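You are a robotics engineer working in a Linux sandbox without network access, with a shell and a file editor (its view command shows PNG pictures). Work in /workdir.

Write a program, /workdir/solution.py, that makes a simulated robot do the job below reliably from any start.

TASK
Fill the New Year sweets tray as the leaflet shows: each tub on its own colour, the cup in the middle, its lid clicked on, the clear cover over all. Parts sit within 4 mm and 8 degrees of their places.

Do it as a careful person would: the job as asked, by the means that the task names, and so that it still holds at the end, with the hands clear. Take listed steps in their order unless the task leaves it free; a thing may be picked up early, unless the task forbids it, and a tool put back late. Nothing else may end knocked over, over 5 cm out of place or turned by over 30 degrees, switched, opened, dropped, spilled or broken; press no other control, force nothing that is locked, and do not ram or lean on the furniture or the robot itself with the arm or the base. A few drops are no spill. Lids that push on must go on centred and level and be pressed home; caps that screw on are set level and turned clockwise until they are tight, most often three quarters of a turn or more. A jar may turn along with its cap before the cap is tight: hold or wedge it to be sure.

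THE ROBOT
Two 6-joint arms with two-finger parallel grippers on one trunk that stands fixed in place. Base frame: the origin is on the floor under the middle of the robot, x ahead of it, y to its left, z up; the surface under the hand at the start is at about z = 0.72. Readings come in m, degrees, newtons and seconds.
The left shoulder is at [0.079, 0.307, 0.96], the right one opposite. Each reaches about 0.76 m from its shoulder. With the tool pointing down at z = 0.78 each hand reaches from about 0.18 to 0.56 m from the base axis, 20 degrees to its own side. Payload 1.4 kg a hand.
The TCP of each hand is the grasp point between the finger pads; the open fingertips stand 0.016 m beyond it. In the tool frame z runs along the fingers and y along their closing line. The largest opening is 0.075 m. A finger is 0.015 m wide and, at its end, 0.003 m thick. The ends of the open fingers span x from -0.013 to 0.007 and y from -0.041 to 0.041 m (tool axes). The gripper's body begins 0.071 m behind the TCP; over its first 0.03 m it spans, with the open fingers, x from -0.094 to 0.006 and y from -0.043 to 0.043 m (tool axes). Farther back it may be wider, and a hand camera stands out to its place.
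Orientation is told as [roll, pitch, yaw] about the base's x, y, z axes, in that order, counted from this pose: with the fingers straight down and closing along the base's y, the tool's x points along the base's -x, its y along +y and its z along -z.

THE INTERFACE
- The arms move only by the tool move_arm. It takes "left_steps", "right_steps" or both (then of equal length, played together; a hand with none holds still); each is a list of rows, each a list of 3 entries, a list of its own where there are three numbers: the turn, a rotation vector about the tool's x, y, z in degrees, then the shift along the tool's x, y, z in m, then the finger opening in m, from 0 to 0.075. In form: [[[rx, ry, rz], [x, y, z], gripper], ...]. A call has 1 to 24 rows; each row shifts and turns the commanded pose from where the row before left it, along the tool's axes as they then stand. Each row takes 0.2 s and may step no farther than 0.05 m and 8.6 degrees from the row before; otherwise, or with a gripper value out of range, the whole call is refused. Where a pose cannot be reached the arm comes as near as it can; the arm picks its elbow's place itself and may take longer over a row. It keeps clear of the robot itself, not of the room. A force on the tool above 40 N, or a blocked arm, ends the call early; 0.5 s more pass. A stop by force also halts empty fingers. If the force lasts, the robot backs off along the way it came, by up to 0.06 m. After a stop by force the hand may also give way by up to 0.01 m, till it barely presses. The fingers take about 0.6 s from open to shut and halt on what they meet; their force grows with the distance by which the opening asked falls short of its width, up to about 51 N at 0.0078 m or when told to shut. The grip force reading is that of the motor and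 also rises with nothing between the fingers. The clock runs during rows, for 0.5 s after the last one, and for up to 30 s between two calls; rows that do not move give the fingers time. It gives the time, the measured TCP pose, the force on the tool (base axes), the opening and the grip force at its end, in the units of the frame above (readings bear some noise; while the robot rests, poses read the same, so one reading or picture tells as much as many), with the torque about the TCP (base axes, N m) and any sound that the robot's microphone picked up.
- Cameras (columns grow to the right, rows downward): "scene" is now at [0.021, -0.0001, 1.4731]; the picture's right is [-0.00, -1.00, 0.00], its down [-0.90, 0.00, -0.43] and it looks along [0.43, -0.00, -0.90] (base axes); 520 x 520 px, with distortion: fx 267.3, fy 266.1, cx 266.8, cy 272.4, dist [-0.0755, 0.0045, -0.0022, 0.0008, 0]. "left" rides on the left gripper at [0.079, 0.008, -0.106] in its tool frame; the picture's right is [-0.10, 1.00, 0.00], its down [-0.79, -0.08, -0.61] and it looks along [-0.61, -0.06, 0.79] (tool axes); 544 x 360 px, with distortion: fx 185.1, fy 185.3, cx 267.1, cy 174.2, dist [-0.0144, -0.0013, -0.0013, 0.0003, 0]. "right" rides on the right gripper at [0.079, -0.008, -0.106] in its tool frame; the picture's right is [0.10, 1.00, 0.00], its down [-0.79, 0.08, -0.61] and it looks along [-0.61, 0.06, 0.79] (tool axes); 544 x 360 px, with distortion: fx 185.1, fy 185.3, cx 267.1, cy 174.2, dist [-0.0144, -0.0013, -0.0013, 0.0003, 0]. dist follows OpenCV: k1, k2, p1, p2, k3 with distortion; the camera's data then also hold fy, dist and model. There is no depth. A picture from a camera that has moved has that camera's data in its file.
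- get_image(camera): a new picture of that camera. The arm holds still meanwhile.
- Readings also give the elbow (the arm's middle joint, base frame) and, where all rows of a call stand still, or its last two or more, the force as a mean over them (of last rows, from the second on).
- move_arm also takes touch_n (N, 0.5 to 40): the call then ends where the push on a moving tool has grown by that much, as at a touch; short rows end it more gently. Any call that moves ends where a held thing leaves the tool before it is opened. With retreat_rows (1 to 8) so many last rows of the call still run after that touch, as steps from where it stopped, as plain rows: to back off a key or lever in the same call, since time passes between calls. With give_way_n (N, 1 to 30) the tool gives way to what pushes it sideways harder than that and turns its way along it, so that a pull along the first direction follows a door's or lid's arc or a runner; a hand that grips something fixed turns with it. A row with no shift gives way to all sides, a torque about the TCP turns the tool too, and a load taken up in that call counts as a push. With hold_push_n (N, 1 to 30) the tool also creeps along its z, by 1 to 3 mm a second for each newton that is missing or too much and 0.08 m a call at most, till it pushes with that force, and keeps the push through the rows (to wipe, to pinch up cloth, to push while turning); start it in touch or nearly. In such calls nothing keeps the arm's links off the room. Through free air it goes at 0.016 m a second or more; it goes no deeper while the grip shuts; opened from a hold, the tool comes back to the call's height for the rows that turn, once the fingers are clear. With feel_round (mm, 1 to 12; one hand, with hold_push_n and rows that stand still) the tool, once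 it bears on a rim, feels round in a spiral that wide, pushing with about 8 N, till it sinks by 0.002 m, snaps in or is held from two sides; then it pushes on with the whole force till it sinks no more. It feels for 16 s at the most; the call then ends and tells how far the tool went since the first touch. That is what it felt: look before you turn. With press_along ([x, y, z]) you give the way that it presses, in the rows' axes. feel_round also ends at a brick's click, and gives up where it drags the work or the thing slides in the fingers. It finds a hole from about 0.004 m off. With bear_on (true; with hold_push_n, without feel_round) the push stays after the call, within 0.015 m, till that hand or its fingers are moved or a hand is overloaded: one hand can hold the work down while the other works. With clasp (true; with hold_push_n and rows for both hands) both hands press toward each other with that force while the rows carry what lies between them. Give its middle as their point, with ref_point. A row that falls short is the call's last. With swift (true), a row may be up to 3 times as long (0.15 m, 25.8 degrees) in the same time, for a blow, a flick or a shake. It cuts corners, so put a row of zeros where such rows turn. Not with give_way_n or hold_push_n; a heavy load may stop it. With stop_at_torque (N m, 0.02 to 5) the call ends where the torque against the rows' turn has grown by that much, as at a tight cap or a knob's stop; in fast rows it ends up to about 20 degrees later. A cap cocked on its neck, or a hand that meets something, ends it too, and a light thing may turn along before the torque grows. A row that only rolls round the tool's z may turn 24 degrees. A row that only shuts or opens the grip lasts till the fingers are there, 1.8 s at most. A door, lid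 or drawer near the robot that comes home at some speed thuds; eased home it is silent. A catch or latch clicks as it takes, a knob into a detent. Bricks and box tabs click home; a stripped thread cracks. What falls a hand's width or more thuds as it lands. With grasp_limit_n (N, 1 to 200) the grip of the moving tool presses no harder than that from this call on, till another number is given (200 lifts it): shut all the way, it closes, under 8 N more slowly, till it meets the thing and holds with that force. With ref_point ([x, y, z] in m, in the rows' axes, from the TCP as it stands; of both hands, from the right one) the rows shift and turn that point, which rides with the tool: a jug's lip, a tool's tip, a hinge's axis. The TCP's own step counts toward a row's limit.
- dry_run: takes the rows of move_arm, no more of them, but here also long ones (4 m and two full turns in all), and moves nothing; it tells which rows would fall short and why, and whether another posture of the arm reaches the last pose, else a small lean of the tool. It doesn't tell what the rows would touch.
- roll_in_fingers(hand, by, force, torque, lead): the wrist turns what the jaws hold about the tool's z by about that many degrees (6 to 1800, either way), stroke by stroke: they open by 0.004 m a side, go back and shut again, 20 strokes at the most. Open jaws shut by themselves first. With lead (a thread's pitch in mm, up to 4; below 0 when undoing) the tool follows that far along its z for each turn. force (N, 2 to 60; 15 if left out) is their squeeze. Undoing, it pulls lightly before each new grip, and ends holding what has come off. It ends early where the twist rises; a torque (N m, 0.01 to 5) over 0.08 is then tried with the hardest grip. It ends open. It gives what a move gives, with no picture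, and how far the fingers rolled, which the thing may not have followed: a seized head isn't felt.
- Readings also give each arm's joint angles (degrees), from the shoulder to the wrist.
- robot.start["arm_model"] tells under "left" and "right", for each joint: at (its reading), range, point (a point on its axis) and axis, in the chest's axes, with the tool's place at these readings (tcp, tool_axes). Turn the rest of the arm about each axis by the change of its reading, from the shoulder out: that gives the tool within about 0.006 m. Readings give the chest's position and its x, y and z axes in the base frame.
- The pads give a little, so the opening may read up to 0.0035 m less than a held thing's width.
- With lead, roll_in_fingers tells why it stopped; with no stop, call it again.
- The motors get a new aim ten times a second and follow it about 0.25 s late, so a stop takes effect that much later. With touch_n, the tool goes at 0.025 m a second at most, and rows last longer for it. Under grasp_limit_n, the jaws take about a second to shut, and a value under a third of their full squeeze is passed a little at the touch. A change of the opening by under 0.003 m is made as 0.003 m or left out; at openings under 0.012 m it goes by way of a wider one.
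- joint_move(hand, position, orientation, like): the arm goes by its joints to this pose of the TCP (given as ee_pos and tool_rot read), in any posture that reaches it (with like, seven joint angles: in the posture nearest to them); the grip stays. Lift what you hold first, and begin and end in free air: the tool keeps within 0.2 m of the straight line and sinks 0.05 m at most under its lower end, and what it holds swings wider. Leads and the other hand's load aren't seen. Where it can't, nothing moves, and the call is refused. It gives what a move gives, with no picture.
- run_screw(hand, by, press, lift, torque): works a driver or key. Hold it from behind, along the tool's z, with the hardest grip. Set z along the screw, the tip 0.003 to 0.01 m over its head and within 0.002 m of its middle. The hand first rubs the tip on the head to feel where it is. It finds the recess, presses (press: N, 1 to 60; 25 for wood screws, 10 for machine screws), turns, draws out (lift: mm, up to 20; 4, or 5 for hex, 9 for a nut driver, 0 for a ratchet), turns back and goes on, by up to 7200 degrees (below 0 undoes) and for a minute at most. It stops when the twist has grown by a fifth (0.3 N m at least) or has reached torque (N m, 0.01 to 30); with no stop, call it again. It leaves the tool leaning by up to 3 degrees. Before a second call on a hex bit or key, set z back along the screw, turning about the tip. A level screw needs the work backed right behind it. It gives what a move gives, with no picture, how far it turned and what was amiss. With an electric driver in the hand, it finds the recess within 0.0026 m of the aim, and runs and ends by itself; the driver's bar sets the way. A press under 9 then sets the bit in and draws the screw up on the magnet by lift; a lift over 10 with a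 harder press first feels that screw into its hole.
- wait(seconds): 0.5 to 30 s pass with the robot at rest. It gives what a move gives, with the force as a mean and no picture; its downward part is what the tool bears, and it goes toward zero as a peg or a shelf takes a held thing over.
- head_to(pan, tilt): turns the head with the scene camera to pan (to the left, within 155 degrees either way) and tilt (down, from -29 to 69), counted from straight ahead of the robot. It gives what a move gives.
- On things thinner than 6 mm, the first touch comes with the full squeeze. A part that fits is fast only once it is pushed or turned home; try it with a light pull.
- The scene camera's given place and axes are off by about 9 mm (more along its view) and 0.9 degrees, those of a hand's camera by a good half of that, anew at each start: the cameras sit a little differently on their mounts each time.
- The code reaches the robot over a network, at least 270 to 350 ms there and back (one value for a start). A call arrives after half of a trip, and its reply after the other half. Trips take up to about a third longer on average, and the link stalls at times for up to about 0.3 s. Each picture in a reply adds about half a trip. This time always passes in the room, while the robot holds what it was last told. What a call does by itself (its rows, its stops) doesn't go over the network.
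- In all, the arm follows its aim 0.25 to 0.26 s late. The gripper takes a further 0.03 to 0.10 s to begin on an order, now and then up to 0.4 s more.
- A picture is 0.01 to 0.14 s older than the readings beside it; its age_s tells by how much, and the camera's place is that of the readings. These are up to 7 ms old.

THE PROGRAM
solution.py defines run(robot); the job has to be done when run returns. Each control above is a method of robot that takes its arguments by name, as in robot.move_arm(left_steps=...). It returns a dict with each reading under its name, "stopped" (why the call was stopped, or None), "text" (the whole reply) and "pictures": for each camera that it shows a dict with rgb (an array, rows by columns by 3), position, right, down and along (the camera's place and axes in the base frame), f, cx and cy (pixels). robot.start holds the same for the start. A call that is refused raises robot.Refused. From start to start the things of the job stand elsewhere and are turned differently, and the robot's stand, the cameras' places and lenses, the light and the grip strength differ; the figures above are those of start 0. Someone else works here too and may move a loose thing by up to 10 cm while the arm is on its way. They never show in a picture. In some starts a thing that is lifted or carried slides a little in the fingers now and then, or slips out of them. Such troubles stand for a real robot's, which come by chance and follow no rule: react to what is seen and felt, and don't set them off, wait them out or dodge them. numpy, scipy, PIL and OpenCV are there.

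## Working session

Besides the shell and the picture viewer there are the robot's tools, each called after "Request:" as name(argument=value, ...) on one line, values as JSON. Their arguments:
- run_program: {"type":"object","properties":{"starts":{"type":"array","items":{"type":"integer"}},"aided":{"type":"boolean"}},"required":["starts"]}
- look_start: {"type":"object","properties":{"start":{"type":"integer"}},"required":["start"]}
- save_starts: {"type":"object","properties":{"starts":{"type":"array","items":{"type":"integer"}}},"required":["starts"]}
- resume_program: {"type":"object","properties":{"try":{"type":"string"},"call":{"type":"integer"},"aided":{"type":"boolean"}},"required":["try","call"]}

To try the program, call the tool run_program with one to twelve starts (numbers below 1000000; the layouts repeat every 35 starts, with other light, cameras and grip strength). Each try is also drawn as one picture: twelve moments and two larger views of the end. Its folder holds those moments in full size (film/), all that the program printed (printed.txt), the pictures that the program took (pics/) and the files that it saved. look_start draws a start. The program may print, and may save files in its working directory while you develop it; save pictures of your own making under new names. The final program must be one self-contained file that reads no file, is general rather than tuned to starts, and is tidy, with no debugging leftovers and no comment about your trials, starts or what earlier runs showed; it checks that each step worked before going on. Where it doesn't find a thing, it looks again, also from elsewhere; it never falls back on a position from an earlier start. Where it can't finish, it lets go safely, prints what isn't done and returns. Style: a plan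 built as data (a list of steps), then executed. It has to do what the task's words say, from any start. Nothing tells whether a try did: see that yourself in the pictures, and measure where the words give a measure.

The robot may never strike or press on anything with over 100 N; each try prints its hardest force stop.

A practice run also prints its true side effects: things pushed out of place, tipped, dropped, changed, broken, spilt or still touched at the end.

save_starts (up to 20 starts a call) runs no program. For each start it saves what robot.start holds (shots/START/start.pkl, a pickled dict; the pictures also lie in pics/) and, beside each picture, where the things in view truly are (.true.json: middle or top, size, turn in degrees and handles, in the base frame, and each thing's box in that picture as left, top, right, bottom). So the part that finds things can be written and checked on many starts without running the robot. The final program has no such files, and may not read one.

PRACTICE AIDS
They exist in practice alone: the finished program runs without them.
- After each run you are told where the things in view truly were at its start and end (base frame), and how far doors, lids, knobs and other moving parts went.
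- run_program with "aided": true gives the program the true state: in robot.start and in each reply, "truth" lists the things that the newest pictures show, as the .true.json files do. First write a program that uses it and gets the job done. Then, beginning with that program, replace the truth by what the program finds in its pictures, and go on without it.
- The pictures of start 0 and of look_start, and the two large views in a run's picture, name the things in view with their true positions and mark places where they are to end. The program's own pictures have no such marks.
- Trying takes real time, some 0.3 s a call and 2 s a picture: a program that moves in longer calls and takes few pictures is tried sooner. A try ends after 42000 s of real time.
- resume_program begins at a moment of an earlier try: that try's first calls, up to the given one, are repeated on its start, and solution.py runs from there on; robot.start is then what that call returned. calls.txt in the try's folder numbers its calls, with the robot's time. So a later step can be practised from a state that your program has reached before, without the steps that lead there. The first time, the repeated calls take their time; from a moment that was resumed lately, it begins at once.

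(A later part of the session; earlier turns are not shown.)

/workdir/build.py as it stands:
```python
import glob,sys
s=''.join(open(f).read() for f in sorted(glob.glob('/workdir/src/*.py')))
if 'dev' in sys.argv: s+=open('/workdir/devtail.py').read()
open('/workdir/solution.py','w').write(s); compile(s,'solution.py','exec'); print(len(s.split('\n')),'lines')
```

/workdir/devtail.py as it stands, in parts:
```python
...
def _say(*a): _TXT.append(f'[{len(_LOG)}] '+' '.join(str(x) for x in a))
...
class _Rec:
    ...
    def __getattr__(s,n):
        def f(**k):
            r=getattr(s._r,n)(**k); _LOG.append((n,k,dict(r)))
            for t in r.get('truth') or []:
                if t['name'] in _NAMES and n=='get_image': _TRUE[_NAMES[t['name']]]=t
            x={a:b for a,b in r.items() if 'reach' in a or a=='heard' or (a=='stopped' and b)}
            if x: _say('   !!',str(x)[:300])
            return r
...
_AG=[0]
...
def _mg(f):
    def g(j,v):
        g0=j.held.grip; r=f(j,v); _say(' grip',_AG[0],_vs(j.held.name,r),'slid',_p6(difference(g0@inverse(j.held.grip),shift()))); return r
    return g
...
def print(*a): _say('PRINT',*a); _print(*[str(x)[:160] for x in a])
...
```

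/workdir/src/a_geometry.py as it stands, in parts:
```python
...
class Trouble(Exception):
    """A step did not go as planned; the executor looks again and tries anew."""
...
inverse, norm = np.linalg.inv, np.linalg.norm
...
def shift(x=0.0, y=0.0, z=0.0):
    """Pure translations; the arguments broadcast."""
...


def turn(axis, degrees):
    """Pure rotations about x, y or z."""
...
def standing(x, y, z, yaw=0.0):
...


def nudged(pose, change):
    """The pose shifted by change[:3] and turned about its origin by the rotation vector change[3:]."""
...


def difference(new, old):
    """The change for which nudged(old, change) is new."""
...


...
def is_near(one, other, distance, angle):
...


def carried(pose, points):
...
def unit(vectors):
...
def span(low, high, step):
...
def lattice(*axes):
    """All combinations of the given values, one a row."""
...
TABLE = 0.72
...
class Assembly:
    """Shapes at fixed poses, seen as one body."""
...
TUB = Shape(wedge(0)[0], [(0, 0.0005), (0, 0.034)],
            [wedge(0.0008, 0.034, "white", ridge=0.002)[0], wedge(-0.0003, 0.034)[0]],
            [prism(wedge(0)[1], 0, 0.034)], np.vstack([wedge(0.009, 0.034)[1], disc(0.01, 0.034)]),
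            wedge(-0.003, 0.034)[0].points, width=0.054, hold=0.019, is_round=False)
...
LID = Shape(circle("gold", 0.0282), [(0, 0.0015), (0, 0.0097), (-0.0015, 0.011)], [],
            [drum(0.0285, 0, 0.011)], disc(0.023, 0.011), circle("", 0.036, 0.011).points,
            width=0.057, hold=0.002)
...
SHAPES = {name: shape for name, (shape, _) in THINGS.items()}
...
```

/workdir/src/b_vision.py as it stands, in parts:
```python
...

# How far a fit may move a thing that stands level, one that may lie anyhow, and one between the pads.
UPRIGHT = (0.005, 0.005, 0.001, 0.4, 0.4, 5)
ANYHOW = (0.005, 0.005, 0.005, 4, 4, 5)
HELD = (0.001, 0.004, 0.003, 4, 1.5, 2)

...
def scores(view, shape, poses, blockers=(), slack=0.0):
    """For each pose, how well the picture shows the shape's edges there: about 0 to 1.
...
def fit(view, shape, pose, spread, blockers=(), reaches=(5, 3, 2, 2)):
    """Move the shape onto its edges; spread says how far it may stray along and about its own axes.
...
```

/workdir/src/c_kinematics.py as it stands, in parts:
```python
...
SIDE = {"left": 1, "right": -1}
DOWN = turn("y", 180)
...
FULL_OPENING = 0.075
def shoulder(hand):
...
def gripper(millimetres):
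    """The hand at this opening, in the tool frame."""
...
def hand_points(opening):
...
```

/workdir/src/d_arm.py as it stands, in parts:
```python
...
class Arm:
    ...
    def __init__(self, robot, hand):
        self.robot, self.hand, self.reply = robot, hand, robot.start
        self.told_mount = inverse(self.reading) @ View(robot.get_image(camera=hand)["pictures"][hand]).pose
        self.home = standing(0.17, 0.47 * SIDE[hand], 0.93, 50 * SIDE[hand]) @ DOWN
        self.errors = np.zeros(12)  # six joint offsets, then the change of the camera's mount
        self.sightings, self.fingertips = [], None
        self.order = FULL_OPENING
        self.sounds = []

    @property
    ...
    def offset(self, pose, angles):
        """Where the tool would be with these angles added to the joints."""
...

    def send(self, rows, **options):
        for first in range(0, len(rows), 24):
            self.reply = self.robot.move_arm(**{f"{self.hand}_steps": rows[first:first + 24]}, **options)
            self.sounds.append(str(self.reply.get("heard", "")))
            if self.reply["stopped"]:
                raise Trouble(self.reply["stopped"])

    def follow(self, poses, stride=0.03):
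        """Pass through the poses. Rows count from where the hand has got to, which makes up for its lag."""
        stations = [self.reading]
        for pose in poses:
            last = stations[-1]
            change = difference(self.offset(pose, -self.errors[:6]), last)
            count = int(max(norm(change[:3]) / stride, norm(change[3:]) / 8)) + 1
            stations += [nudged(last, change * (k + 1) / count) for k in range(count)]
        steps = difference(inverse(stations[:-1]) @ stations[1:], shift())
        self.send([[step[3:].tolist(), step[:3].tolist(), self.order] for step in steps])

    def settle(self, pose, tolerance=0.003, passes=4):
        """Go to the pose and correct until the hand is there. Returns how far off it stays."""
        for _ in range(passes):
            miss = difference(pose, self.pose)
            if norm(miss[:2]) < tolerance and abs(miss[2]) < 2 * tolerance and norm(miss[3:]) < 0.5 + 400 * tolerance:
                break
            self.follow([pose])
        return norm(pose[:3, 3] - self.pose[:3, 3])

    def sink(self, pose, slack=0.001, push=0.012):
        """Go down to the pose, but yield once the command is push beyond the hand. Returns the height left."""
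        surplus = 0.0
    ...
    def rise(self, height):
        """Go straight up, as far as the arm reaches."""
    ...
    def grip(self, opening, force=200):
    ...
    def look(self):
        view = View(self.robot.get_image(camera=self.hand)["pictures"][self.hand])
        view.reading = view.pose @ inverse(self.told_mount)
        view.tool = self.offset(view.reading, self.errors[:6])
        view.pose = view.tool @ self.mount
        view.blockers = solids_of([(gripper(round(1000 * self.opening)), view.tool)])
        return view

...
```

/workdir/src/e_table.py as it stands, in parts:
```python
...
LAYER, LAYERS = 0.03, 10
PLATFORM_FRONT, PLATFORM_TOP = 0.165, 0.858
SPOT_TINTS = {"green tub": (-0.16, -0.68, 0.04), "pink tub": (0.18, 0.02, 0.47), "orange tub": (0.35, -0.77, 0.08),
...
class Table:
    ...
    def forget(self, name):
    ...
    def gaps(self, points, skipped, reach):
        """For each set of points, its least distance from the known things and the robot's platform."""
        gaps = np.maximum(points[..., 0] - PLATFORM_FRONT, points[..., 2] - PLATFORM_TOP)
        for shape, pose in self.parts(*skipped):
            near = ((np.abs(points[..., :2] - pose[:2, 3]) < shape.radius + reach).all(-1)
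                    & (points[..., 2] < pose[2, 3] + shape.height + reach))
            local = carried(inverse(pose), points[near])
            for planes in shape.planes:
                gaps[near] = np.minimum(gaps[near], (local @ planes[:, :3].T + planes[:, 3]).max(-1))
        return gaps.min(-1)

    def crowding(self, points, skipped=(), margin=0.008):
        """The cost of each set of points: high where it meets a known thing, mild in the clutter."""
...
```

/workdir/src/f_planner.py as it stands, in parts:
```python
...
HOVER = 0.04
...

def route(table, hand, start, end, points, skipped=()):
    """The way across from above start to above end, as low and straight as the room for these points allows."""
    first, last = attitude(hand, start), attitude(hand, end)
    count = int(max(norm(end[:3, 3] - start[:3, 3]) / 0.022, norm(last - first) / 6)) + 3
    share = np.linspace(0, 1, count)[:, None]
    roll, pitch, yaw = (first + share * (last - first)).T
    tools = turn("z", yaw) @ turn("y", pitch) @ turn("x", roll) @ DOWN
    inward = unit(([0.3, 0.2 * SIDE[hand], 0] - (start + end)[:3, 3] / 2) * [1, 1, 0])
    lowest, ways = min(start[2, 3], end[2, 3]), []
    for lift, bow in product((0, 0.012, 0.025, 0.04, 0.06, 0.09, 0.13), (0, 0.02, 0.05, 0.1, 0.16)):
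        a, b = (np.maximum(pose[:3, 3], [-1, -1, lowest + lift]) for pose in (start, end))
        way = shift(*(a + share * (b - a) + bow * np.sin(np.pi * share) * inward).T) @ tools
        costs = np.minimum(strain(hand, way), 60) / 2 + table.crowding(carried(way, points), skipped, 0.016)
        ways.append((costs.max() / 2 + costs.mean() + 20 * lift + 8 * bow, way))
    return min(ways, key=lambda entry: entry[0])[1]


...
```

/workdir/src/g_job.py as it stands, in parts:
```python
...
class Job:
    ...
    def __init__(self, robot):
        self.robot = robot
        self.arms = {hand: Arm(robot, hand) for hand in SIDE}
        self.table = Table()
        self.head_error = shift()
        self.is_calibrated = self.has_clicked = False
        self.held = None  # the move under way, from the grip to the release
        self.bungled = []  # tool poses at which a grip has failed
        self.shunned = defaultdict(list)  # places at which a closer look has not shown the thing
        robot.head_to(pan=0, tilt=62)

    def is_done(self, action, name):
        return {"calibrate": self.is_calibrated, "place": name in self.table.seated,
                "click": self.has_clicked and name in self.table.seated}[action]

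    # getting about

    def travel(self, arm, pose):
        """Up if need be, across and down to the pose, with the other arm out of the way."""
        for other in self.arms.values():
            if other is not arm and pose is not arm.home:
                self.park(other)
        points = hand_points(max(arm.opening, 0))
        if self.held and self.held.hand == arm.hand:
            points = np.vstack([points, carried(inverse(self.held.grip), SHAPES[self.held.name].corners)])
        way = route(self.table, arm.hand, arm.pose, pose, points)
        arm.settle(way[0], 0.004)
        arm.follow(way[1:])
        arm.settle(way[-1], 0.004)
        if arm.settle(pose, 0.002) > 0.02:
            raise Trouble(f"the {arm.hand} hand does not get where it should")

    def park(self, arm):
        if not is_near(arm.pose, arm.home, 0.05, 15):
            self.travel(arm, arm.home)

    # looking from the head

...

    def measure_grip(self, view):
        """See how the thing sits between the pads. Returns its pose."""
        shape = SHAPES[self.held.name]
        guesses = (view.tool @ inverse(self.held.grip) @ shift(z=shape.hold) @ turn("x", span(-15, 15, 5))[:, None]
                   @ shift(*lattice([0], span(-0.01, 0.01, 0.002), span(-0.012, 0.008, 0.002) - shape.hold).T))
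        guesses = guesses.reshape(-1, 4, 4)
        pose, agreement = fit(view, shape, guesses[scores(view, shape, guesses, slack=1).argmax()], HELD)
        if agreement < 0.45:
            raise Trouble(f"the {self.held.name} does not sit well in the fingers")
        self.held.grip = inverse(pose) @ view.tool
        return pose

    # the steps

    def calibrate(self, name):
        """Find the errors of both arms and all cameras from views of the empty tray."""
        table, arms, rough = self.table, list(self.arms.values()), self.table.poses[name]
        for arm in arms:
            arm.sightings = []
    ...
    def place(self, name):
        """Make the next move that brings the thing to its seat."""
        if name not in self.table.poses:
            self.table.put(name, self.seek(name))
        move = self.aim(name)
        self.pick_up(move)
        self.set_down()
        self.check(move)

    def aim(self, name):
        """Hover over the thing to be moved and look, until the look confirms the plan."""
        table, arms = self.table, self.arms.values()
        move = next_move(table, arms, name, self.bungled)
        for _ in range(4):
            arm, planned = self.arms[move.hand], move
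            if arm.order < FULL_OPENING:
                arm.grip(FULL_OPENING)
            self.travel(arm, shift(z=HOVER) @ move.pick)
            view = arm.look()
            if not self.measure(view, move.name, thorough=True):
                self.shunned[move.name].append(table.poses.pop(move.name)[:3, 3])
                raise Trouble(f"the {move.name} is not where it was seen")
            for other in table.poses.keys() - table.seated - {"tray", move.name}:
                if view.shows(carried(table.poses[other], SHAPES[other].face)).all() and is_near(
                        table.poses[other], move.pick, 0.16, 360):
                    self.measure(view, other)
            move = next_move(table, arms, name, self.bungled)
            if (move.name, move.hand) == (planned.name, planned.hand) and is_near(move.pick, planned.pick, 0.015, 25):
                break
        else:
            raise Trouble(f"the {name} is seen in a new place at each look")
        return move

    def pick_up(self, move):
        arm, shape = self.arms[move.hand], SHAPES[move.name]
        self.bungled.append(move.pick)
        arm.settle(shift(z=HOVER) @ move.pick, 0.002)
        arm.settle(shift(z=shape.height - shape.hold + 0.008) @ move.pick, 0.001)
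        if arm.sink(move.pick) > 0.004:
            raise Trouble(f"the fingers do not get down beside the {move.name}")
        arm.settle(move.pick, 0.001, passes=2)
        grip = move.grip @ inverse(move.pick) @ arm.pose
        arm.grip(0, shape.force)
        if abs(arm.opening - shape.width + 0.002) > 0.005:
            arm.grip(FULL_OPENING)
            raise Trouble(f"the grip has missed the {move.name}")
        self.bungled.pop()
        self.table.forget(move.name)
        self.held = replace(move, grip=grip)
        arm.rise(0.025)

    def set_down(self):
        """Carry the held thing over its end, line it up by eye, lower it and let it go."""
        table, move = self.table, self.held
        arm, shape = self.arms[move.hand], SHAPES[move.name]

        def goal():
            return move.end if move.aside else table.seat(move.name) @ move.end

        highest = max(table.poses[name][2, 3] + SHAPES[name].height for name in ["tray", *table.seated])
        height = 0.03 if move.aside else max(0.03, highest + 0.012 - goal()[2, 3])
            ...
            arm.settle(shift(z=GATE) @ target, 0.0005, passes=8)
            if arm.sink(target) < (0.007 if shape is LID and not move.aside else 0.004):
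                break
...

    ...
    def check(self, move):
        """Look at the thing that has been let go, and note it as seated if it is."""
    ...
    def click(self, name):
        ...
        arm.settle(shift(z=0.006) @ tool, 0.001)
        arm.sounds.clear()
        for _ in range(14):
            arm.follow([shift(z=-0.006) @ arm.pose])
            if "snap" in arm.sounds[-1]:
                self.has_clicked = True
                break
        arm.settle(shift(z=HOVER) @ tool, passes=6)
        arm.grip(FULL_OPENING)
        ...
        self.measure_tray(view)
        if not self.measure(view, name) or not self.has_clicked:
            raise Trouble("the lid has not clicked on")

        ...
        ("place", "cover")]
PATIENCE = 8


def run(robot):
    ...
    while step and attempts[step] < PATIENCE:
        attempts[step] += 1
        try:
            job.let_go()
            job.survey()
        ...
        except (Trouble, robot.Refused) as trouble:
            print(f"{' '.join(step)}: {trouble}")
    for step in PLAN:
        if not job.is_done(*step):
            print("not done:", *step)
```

View /workdir/v/a.png

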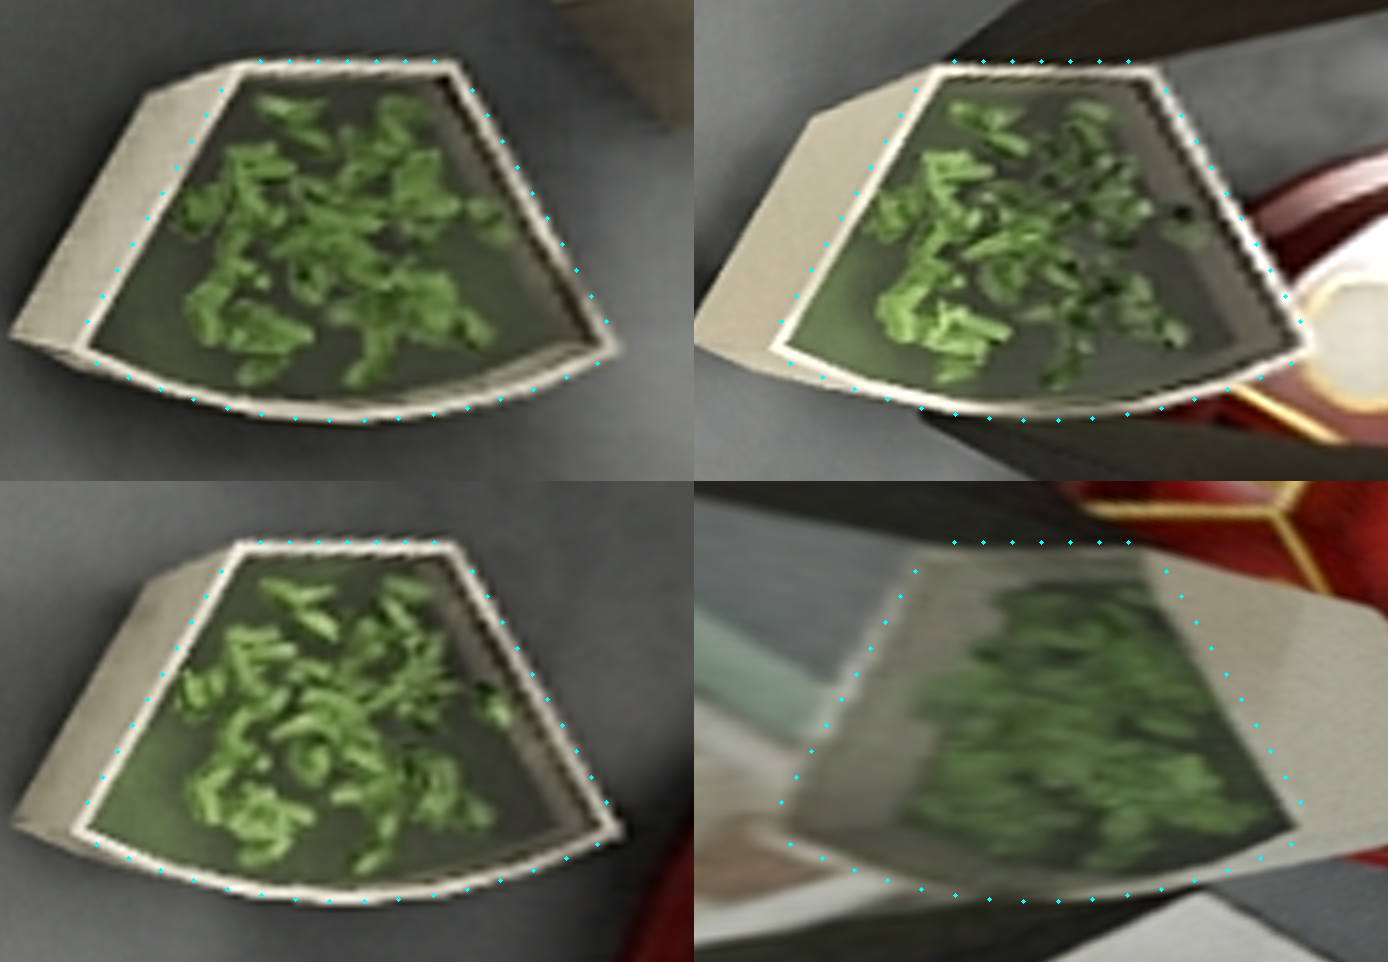

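```bash
cd /workdir; grep '!!' runs/010_start1/log.txt | cut -c1-420 | awk 'NR<=3 || NR==9 || NR==10 || NR==14' ; grep -n -i "dry" -r runs/00[2-8]*/printed.txt | cut -c1-600 | head -8; grep -n "dry_run" *.py | cut -c1-200 | head; ls runs/010_start1/film | head -20
```

```text
[4]    !! {'left hand out of reach, approached as far as the arm can': 'row 2 (row 2: joint 4 at its end (1 is at the shoulder); short by 0.018 m and 0.0 degrees)'}
[5]    !! {'left hand out of reach, approached as far as the arm can': 'row 1 (row 1: joint 4 at its end (1 is at the shoulder); short by 0.017 m and 0.0 degrees)'}
[6]    !! {'left hand out of reach, approached as far as the arm can': 'row 1 (row 1: joint 4 at its end (1 is at the shoulder); short by 0.016 m and 1.0 degrees)'}
[198]    !! {'right hand out of reach, approached as far as the arm can': "row 6 (row 6: the arm would meet the robot's body; short by 0.018 m and 4.0 degrees)"}
[199]    !! {'right hand out of reach, approached as far as the arm can': "row 1 (row 1: the arm would meet the robot's body; short by 0.028 m and 7.0 degrees)"}
[203]    !! {'right hand out of reach, approached as far as the arm can': "row 1 (row 1: the arm would meet the robot's body; short by 0.029 m and 7.0 degrees)"}
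00_0s.png
01_24s.png
02_56s.png
03_78s.png
04_108s.png
05_135s.png
06_172s.png
07_210s.png
08_259s.png
09_314s.png
10_397s.png
11_461s.png
```

View /workdir/runs/010_start1/film.png

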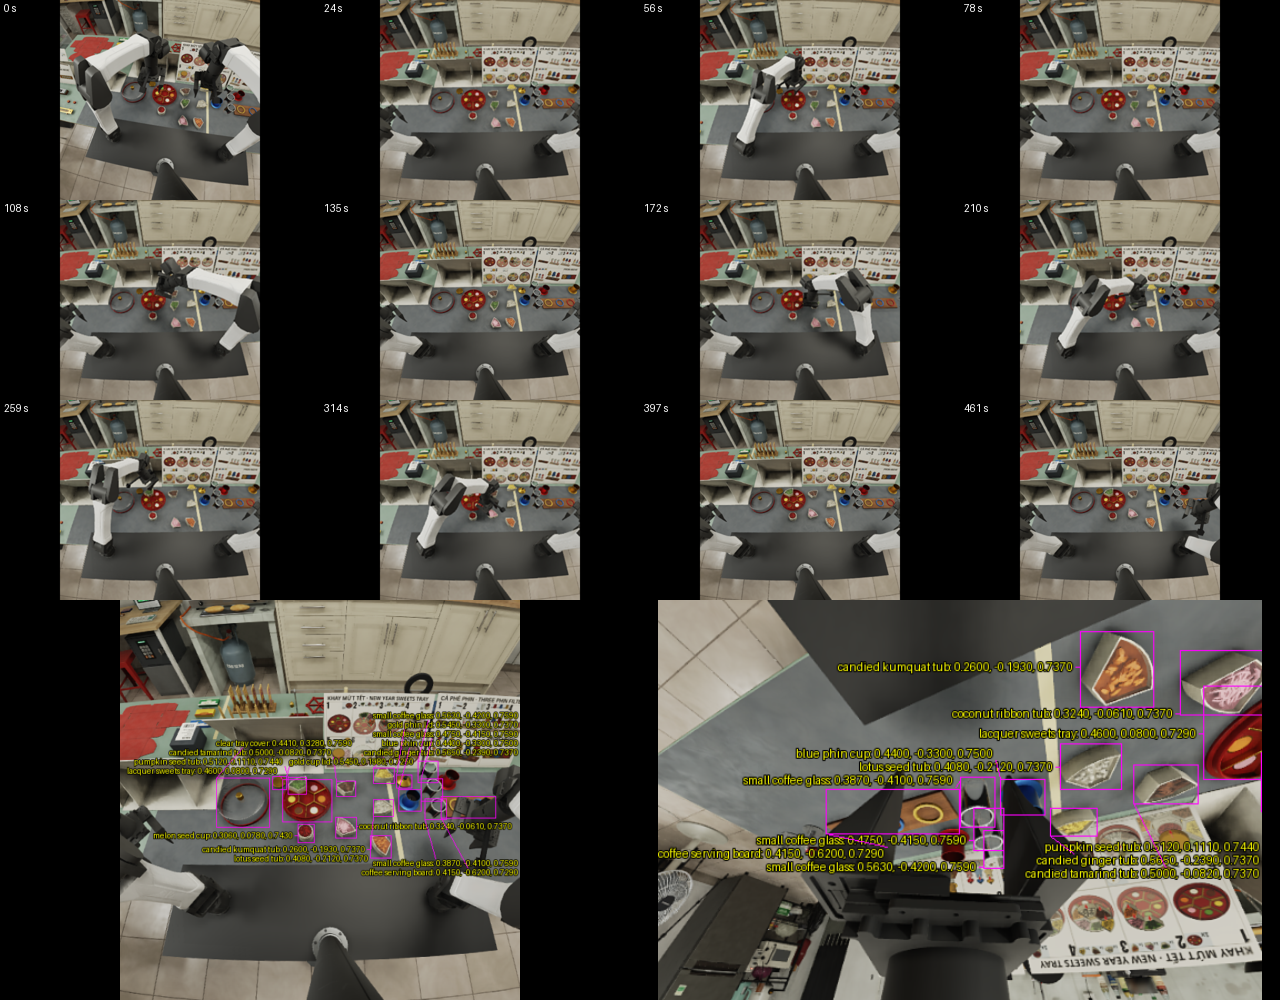

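```bash
cd /workdir && cat > t18.py <<'E'
from dev import *
st,log=pickle.load(open('runs/010_start1/log.pkl','rb'))
for i in (196,197,198,199,200,205,213):
    r=log[i][2]
    if 'right_ee_pos' not in r: continue
    ro,pi,ya=r['right_tool_rot']; P=standing(*r['right_ee_pos'],ya)@turn('y',pi)@turn('x',ro)@DOWN
    pts=carried(P,hand_points(.075)); d=norm(pts[:,:2]-shoulder('right')[:2],axis=1); k=d.argmin()
    print(i,r['right_ee_pos'],r['right_tool_rot'],r['right_joint angles'],d.min().round(3),pts[k].round(3),hand_points(.075)[k])
E
python t18.py; grep -rn "fall short" runs/*/printed.txt runs/*/*.txt 2>/dev/null | cut -c1-500 | head -5
```

```text
197 [0.2115, -0.3794, 0.9034] [0.3, -8.2, -25.9] [-27.8, -18.6, 0.0, 136.8, 53.6, 89.4, -1.8] 0.047 [ 0.099 -0.325  0.998] [ 0.11   0.    -0.111]
198 [0.2115, -0.3792, 0.9034] [0.4, -8.2, -25.9] [-27.7, -18.6, 0.0, 136.8, 53.6, 89.4, -1.8] 0.047 [ 0.099 -0.325  0.998] [ 0.11   0.    -0.111]
199 [0.2115, -0.3792, 0.9034] [0.4, -8.2, -25.9] [-27.7, -18.6, 0.0, 136.8, 53.6, 89.4, -1.8] 0.047 [ 0.099 -0.325  0.998] [ 0.11   0.    -0.111]
200 [0.2115, -0.3792, 0.9034] [0.4, -8.2, -25.9] [-27.7, -18.6, 0.0, 136.8, 53.6, 89.4, -1.8] 0.047 [ 0.099 -0.325  0.998] [ 0.11   0.    -0.111]
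205 [0.2115, -0.3792, 0.9034] [0.4, -8.2, -25.9] [-27.7, -18.6, 0.0, 136.8, 53.6, 89.4, -1.8] 0.047 [ 0.099 -0.325  0.998] [ 0.11   0.    -0.111]
213 [0.2096, -0.3826, 0.9061] [0.0, -8.5, -26.6] [-28.7, -19.1, 0.0, 136.4, 54.2, 89.7, -2.1] 0.046 [ 0.098 -0.327  1.   ] [ 0.11   0.    -0.111]
runs/004_start0/printed.txt:64:{'stopped': None, 'text': 'right hand would fall short: row 1 (row 1: joint 4 at its end (1 is at the shoulder); short by 0.329 m and 0.0 degrees; no clear posture reaches the last pose from here)', 'right hand would fall short': 'row 1 (row 1: joint 4 at its end (1 is at the shoulder); short by 0.329 m and 0.0 degrees; no clear posture reaches the last pose from here)', 'truth': [{'name': 'lacquer sweets tray', 'centre': [0.46, -0.02, 0.729], 'size': [0.199, 0.199
runs/008_start1/printed.txt:1:(-0.02, 0.74, 0, 0, "right hand would fall short: row 12, 13, 14, 15, 16, 17, 18, 19, 20, 21, 22, 23, 24 (row 12: the arm would meet the robot's body; short by 0.01 m and 0.0 degrees; no clear posture reaches the last pose from here; it does with the tool turned by [0.0, 15.0, 0.0] degrees about the base axes)")
runs/004_start0/printed.txt:64:{'stopped': None, 'text': 'right hand would fall short: row 1 (row 1: joint 4 at its end (1 is at the shoulder); short by 0.329 m and 0.0 degrees; no clear posture reaches the last pose from here)', 'right hand would fall short': 'row 1 (row 1: joint 4 at its end (1 is at the shoulder); short by 0.329 m and 0.0 degrees; no clear posture reaches the last pose from here)', 'truth': [{'name': 'lacquer sweets tray', 'centre': [0.46, -0.02, 0.729], 'size': [0.199, 0.199
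runs/008_start1/printed.txt:1:(-0.02, 0.74, 0, 0, "right hand would fall short: row 12, 13, 14, 15, 16, 17, 18, 19, 20, 21, 22, 23, 24 (row 12: the arm would meet the robot's body; short by 0.01 m and 0.0 degrees; no clear posture reaches the last pose from here; it does with the tool turned by [0.0, 15.0, 0.0] degrees about the base axes)")
```

```bash
cd /workdir && python - <<'E'
import re
def sub(f,a,b,n=1):
    s=open(f).read(); assert s.count(a)>=1,(f,a); open(f,'w').write(s.replace(a,b,n))
# arm
sub('src/d_arm.py','''    def send(self, rows, **options):
        for first in range(0, len(rows), 24):
            self.reply = self.robot.move_arm(**{f"{self.hand}_steps": rows[first:first + 24]}, **options)
            self.sounds.append(str(self.reply.get("heard", "")))
            if self.reply["stopped"]:
                raise Trouble(self.reply["stopped"])

    def follow(self, poses, stride=0.03):
        """Pass through the poses. Rows count from where the hand has got to, which makes up for its lag."""
        stations = [self.reading]
        for pose in poses:
            last = stations[-1]
            change = difference(self.offset(pose, -self.errors[:6]), last)
            count = int(max(norm(change[:3]) / stride, norm(change[3:]) / 8)) + 1
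            stations += [nudged(last, change * (k + 1) / count) for k in range(count)]
        steps = difference(inverse(stations[:-1]) @ stations[1:], shift())
        self.send([[step[3:].tolist(), step[:3].tolist(), self.order] for step in steps])
''','''    def send(self, rows, **options):
        """Play the rows. Returns whether none of them has fallen short."""
        for first in range(0, len(rows), 24):
            self.reply = self.robot.move_arm(**{f"{self.hand}_steps": rows[first:first + 24]}, **options)
            self.has_heard_snap |= "snap" in str(self.reply.get("heard"))
            if self.reply["stopped"]:
                raise Trouble(self.reply["stopped"])
            if any("out of reach" in key for key in self.reply):
                return False
        return True

    def rows(self, poses, stride):
        """Rows through the poses. They are reckoned from where the hand has got to, which makes up for its lag."""
        stations = [self.reading]
        for pose in poses:
            last = stations[-1]
            change = difference(self.offset(pose, -self.errors[:6]), last)
            count = int(max(norm(change[:3]) / min(stride, 1), norm(change[3:]) / max(8, stride))) + 1
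            stations += [nudged(last, change * (k + 1) / count) for k in range(count)]
        steps = difference(inverse(stations[:-1]) @ stations[1:], shift())
        return [[step[3:].tolist(), step[:3].tolist(), self.order] for step in steps]

    def can_follow(self, poses):
        rows = self.rows(poses[np.linspace(0, len(poses) - 1, 20).round().astype(int)], np.inf)
        return not any("fall short" in key for key in self.robot.dry_run(**{f"{self.hand}_steps": rows}))

    def follow(self, poses, stride=0.03):
        return self.send(self.rows(poses, stride))
''')
sub('src/d_arm.py',"count = int(max(norm(change[:3]) / min(stride, 1), norm(change[3:]) / max(8, stride))) + 1","count = int(max(norm(change[:3]) / stride, norm(change[3:]) / degrees)) + 1")
sub('src/d_arm.py',"def rows(self, poses, stride):","def rows(self, poses, stride, degrees=8):")
sub('src/d_arm.py',"astype(int)], np.inf)","astype(int)], 1, 180)")
sub('src/d_arm.py',"        self.sounds = []\n","        self.has_heard_snap = False\n")
sub('src/d_arm.py',"gripper(round(1000 * self.opening)), view.tool","gripper(round(1000 * self.opening) + 3), view.tool")
# table
sub('src/e_table.py',"PLATFORM_FRONT, PLATFORM_TOP = 0.165, 0.858","PLATFORM_FRONT, PLATFORM_TOP, SHOULDER_RADIUS = 0.165, 0.858, 0.065")
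sub('src/e_table.py','''known things and the robot's platform."""
        gaps = np.maximum(points[..., 0] - PLATFORM_FRONT, points[..., 2] - PLATFORM_TOP)
''','''known things and the robot's body."""
        gaps = np.minimum(np.maximum(points[..., 0] - PLATFORM_FRONT, points[..., 2] - PLATFORM_TOP),
                          norm((np.abs(points) - shoulder("left"))[..., :2], axis=-1) - SHOULDER_RADIUS)
''')
# planner
sub('src/f_planner.py','''def route(table, hand, start, end, points, skipped=()):
    """The way across from above start to above end, as low and straight as the room for these points allows."""''','''def routes(table, hand, start, end, points):
    """Ways across from above start to above end, the best first: low, straight and with room for these points."""''')
sub('src/f_planner.py','''    inward = unit(([0.3, 0.2 * SIDE[hand], 0] - (start + end)[:3, 3] / 2) * [1, 1, 0])
    lowest, ways = min(start[2, 3], end[2, 3]), []
    for lift, bow in product((0, 0.012, 0.025, 0.04, 0.06, 0.09, 0.13), (0, 0.02, 0.05, 0.1, 0.16)):
''','''    inward = unit((shoulder(hand) - (start + end)[:3, 3] / 2) * [1, 1, 0])
    lowest, ways = min(start[2, 3], end[2, 3]), []
    for lift, bow in product((0, 0.012, 0.025, 0.04, 0.06, 0.09, 0.13), (-0.12, -0.07, -0.03, 0, 0.02, 0.05, 0.1)):
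''')
sub('src/f_planner.py','''table.crowding(carried(way, points), skipped, 0.016)
        ways.append((costs.max() / 2 + costs.mean() + 20 * lift + 8 * bow, way))
    return min(ways, key=lambda entry: entry[0])[1]''','''table.crowding(carried(way, points), margin=0.016)
        ways.append((costs.max() / 2 + costs.mean() + 20 * lift + 8 * abs(bow), way))
    return [way for _, way in sorted(ways, key=lambda entry: entry[0])]''')
# job
f='src/g_job.py'
sub(f,'''        way = route(self.table, arm.hand, arm.pose, pose, points)
        arm.settle(way[0], 0.004)
        arm.follow(way[1:])
        arm.settle(way[-1], 0.004)
        if arm.settle(pose, 0.002) > 0.02:
''','''        ways = routes(self.table, arm.hand, arm.pose, pose, points)
        way = next(filter(arm.can_follow, ways[:10]), ways[0])
        arm.settle(way[0], 0.004)
        if not arm.follow(way[1:]) and not is_near(arm.pose, way[-1], 0.04, 20):
            raise Trouble(f"the {arm.hand} hand is stuck on its way")
        arm.settle(way[-1], 0.004)
        if arm.settle(pose, 0.002) > 0.02:
''')
sub(f,'''    def measure_grip(self, view):
        """See how the thing sits between the pads. Returns its pose."""
        shape = SHAPES[self.held.name]
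        guesses = (view.tool @ inverse(self.held.grip) @ shift(z=shape.hold) @ turn("x", span(-15, 15, 5))[:, None]
                   @ shift(*lattice([0], span(-0.01, 0.01, 0.002), span(-0.012, 0.008, 0.002) - shape.hold).T))
        guesses = guesses.reshape(-1, 4, 4)
        pose, agreement = fit(view, shape, guesses[scores(view, shape, guesses, slack=1).argmax()], HELD)
        if agreement < 0.45:
            raise Trouble(f"the {self.held.name} does not sit well in the fingers")
        self.held.grip = inverse(pose) @ view.tool
        return pose
''','''    def measure_grip(self, view):
        """See how the thing sits between the pads: as it was gripped, unless it has plainly slid."""
        move, shape = self.held, SHAPES[self.held.name]
        width = self.arms[move.hand].opening if shape is TUB else shape.width
        squeezed = Assembly([(shape, np.diag([width / shape.width, 1, 1, 1]))])
        expected = view.tool @ inverse(move.grip)
        slides = (expected @ shift(z=shape.hold) @ turn("x", span(-15, 15, 5))[:, None]
                  @ shift(*lattice([0], span(-0.01, 0.01, 0.002), span(-0.014, 0.006, 0.002) - shape.hold).T)
                  ).reshape(-1, 4, 4)
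        kept = fit(view, squeezed, expected, HELD, reaches=(3, 2, 2))
        slid = fit(view, squeezed, slides[scores(view, squeezed, slides, slack=1).argmax()], SLID, reaches=(3, 2, 2))
        kept_score, slid_score = scores(view, squeezed, np.array([kept[0], slid[0]]))
        pose, agreement = slid if slid_score > kept_score + 0.12 else kept
        if agreement < 0.4:
            raise Trouble(f"the {move.name} does not sit well in the fingers")
        move.grip = inverse(pose) @ view.tool
        return pose
''')
sub('src/b_vision.py','''# How far a fit may move a thing that stands level, one that may lie anyhow, and one between the pads.''','''# How far a fit may move a thing that stands level, may lie anyhow, is held as it was gripped, or has slid.''')
sub('src/b_vision.py','''HELD = (0.001, 0.004, 0.003, 4, 1.5, 2)''','''HELD = (0.0007, 0.001, 0.0005, 1.5, 1, 1.5)
SLID = (0.001, 0.004, 0.003, 4, 1.5, 2)''')
sub(f,'''        move = self.aim(name)
        self.pick_up(move)
        self.set_down()
        self.check(move)
''','''        move = self.aim(name)
        self.pick_up(move)
        self.set_down()
        self.check(move)
        self.bungled.pop()
''')
sub(f,'''                arm.grip(FULL_OPENING)
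            self.travel(arm, shift(z=HOVER) @ move.pick)
''','''                arm.grip(FULL_OPENING)
            self.bungled.append(move.pick)
            self.travel(arm, shift(z=HOVER) @ move.pick)
            self.bungled.pop()
''')
sub(f,'''        self.bungled.pop()
        self.table.forget(move.name)
''','''        self.table.forget(move.name)
        if shape is LID:
            self.forget_snap()
''')
sub(f,"tool poses at which a grip has failed","tool poses at which a move that has failed began")
sub(f,"self.is_calibrated = self.has_clicked = False","self.is_calibrated = False")
sub(f,'''    def is_done(self, action, name):
        return {"calibrate": self.is_calibrated, "place": name in self.table.seated,
                "click": self.has_clicked and name in self.table.seated}[action]
''','''    def is_done(self, action, name):
        has_clicked = any(arm.has_heard_snap for arm in self.arms.values())
        return {"calibrate": self.is_calibrated, "place": name in self.table.seated,
                "click": has_clicked and name in self.table.seated}[action]
''')
sub(f,"            self.forget_snap()\n","            for each in self.arms.values():\n                each.has_heard_snap = False\n")
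sub(f,'''        arm.sounds.clear()
        for _ in range(14):
            arm.follow([shift(z=-0.006) @ arm.pose])
            if "snap" in arm.sounds[-1]:
                self.has_clicked = True
                break
''','''        for _ in range(14):
            arm.follow([shift(z=arm.pose[2, 3] - tool[2, 3] - 0.006) @ tool])
            if arm.has_heard_snap:
                break
''')
sub(f,"or not self.has_clicked:","or not arm.has_heard_snap:")
sub(f,"if arm.sink(target) < (0.007 if shape is LID and not move.aside else 0.004):","if arm.sink(target) < (0.015 if move.aside else 0.007):")
sub(f,'''            if not is_near(arm.pose, arm.home, 0.05, 15):
                arm.rise(HOVER)
                arm.grip(FULL_OPENING)
''','''            if arm.pose[2, 3] < TABLE + 0.07:
                arm.rise(HOVER)
            if arm.order < FULL_OPENING:
                arm.grip(FULL_OPENING)
''')
sub(f,'''PATIENCE = 8
''','''PATIENCE = 12
''')
sub(f,'''        attempts[step] += 1
        try:
''','''        try:
''')
sub(f,'''            print(f"{' '.join(step)}: {trouble}")
''','''            print(f"{' '.join(step)}: {trouble}")
        attempts[step] += 1
''')
s=open('devtail.py').read()
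s=s.replace("x={a:b for a,b in r.items() if 'reach' in a or","x={a:b for a,b in r.items() if 'reach' in a or 'short' in a or")
s=s.replace("_say(' grip',_AG[0],","_say(' grip',_SC[0],")
s=s.replace("_AG=[0]\n","_AG=[0]; _SC=[0]\n_wrap(None,'scores',lambda r,*a,**k:len(r)==2 and _SC.__setitem__(0,r.round(2).tolist()))\n")
open('devtail.py','w').write(s)
E
python build.py dev
```

```text
1474 lines
```

Request:
run_program(starts=[1], aided=true)

```text
start 1: the program ran to its end; ended at 1032 s after 643 calls; force stops 0; side effects: none; picture: runs/011_start1/film.png
truly, at the start (base frame, m): lacquer sweets tray middle [0.46, 0.08, 0.729], turned -90.0 degrees; candied kumquat tub middle [0.26, -0.193, 0.737], turned 121.0 degrees; coconut ribbon tub middle [0.251, -0.082, 0.737], turned -57.0 degrees; pumpkin seed tub middle [0.398, -0.084, 0.737], turned -119.0 degrees; candied ginger tub middle [0.565, -0.239, 0.737], turned -179.0 degrees; candied tamarind tub middle [0.5, -0.082, 0.737], turned 14.0 degrees; lotus seed tub middle [0.408, -0.212, 0.737], turned -161.0 degrees; melon seed cup middle [0.306, 0.078, 0.743], turned 34.0 degrees; clear tray cover middle [0.441, 0.328, 0.759], turned -91.0 degrees; gold cup lid middle [0.545, 0.198, 0.725], turned 180.0 degrees; blue phin cup middle [0.44, -0.33, 0.75], turned -90.0 degrees; small coffee glass middle [0.387, -0.41, 0.759], turned -90.0 degrees; gold phin lid middle [0.545, -0.33, 0.737], turned -90.0 degrees; small coffee glass middle [0.475, -0.415, 0.759], turned -90.0 degrees; lantern leaflet middle [0.686, 0.22, 0.853], turned 90.0 degrees
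truly, at the end (base frame, m): lacquer sweets tray middle [0.461, 0.08, 0.729], turned -89.0 degrees; candied kumquat tub middle [0.461, 0.02, 0.744], turned -91.0 degrees; coconut ribbon tub middle [0.513, 0.05, 0.744], turned -30.0 degrees; pumpkin seed tub middle [0.512, 0.109, 0.744], turned 31.0 degrees; candied ginger tub middle [0.46, 0.139, 0.744], turned 92.0 degrees; candied tamarind tub middle [0.409, 0.109, 0.744], turned 151.0 degrees; lotus seed tub middle [0.409, 0.049, 0.744], turned -149.0 degrees; melon seed cup middle [0.46, 0.079, 0.75], turned -39.0 degrees; clear tray cover middle [0.46, 0.078, 0.766], turned 108.0 degrees; gold cup lid middle [0.46, 0.079, 0.773], turned -177.0 degrees; small coffee glass middle [0.387, -0.41, 0.759], turned -90.0 degrees; coffee serving board middle [0.415, -0.62, 0.729], turned -90.0 degrees; small coffee glass middle [0.475, -0.415, 0.759], turned -90.0 degrees; blue phin cup middle [0.44, -0.33, 0.75], turned -90.0 degrees; mailer leaflet middle [0.517, 0.655, 0.853], turned 90.0 degrees; red phin cup middle [0.535, -0.515, 0.75], turned -90.0 degrees
place green tub: the green tub is not where it was seen
place orange tub: the fingers do not get down beside the orange tub
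```

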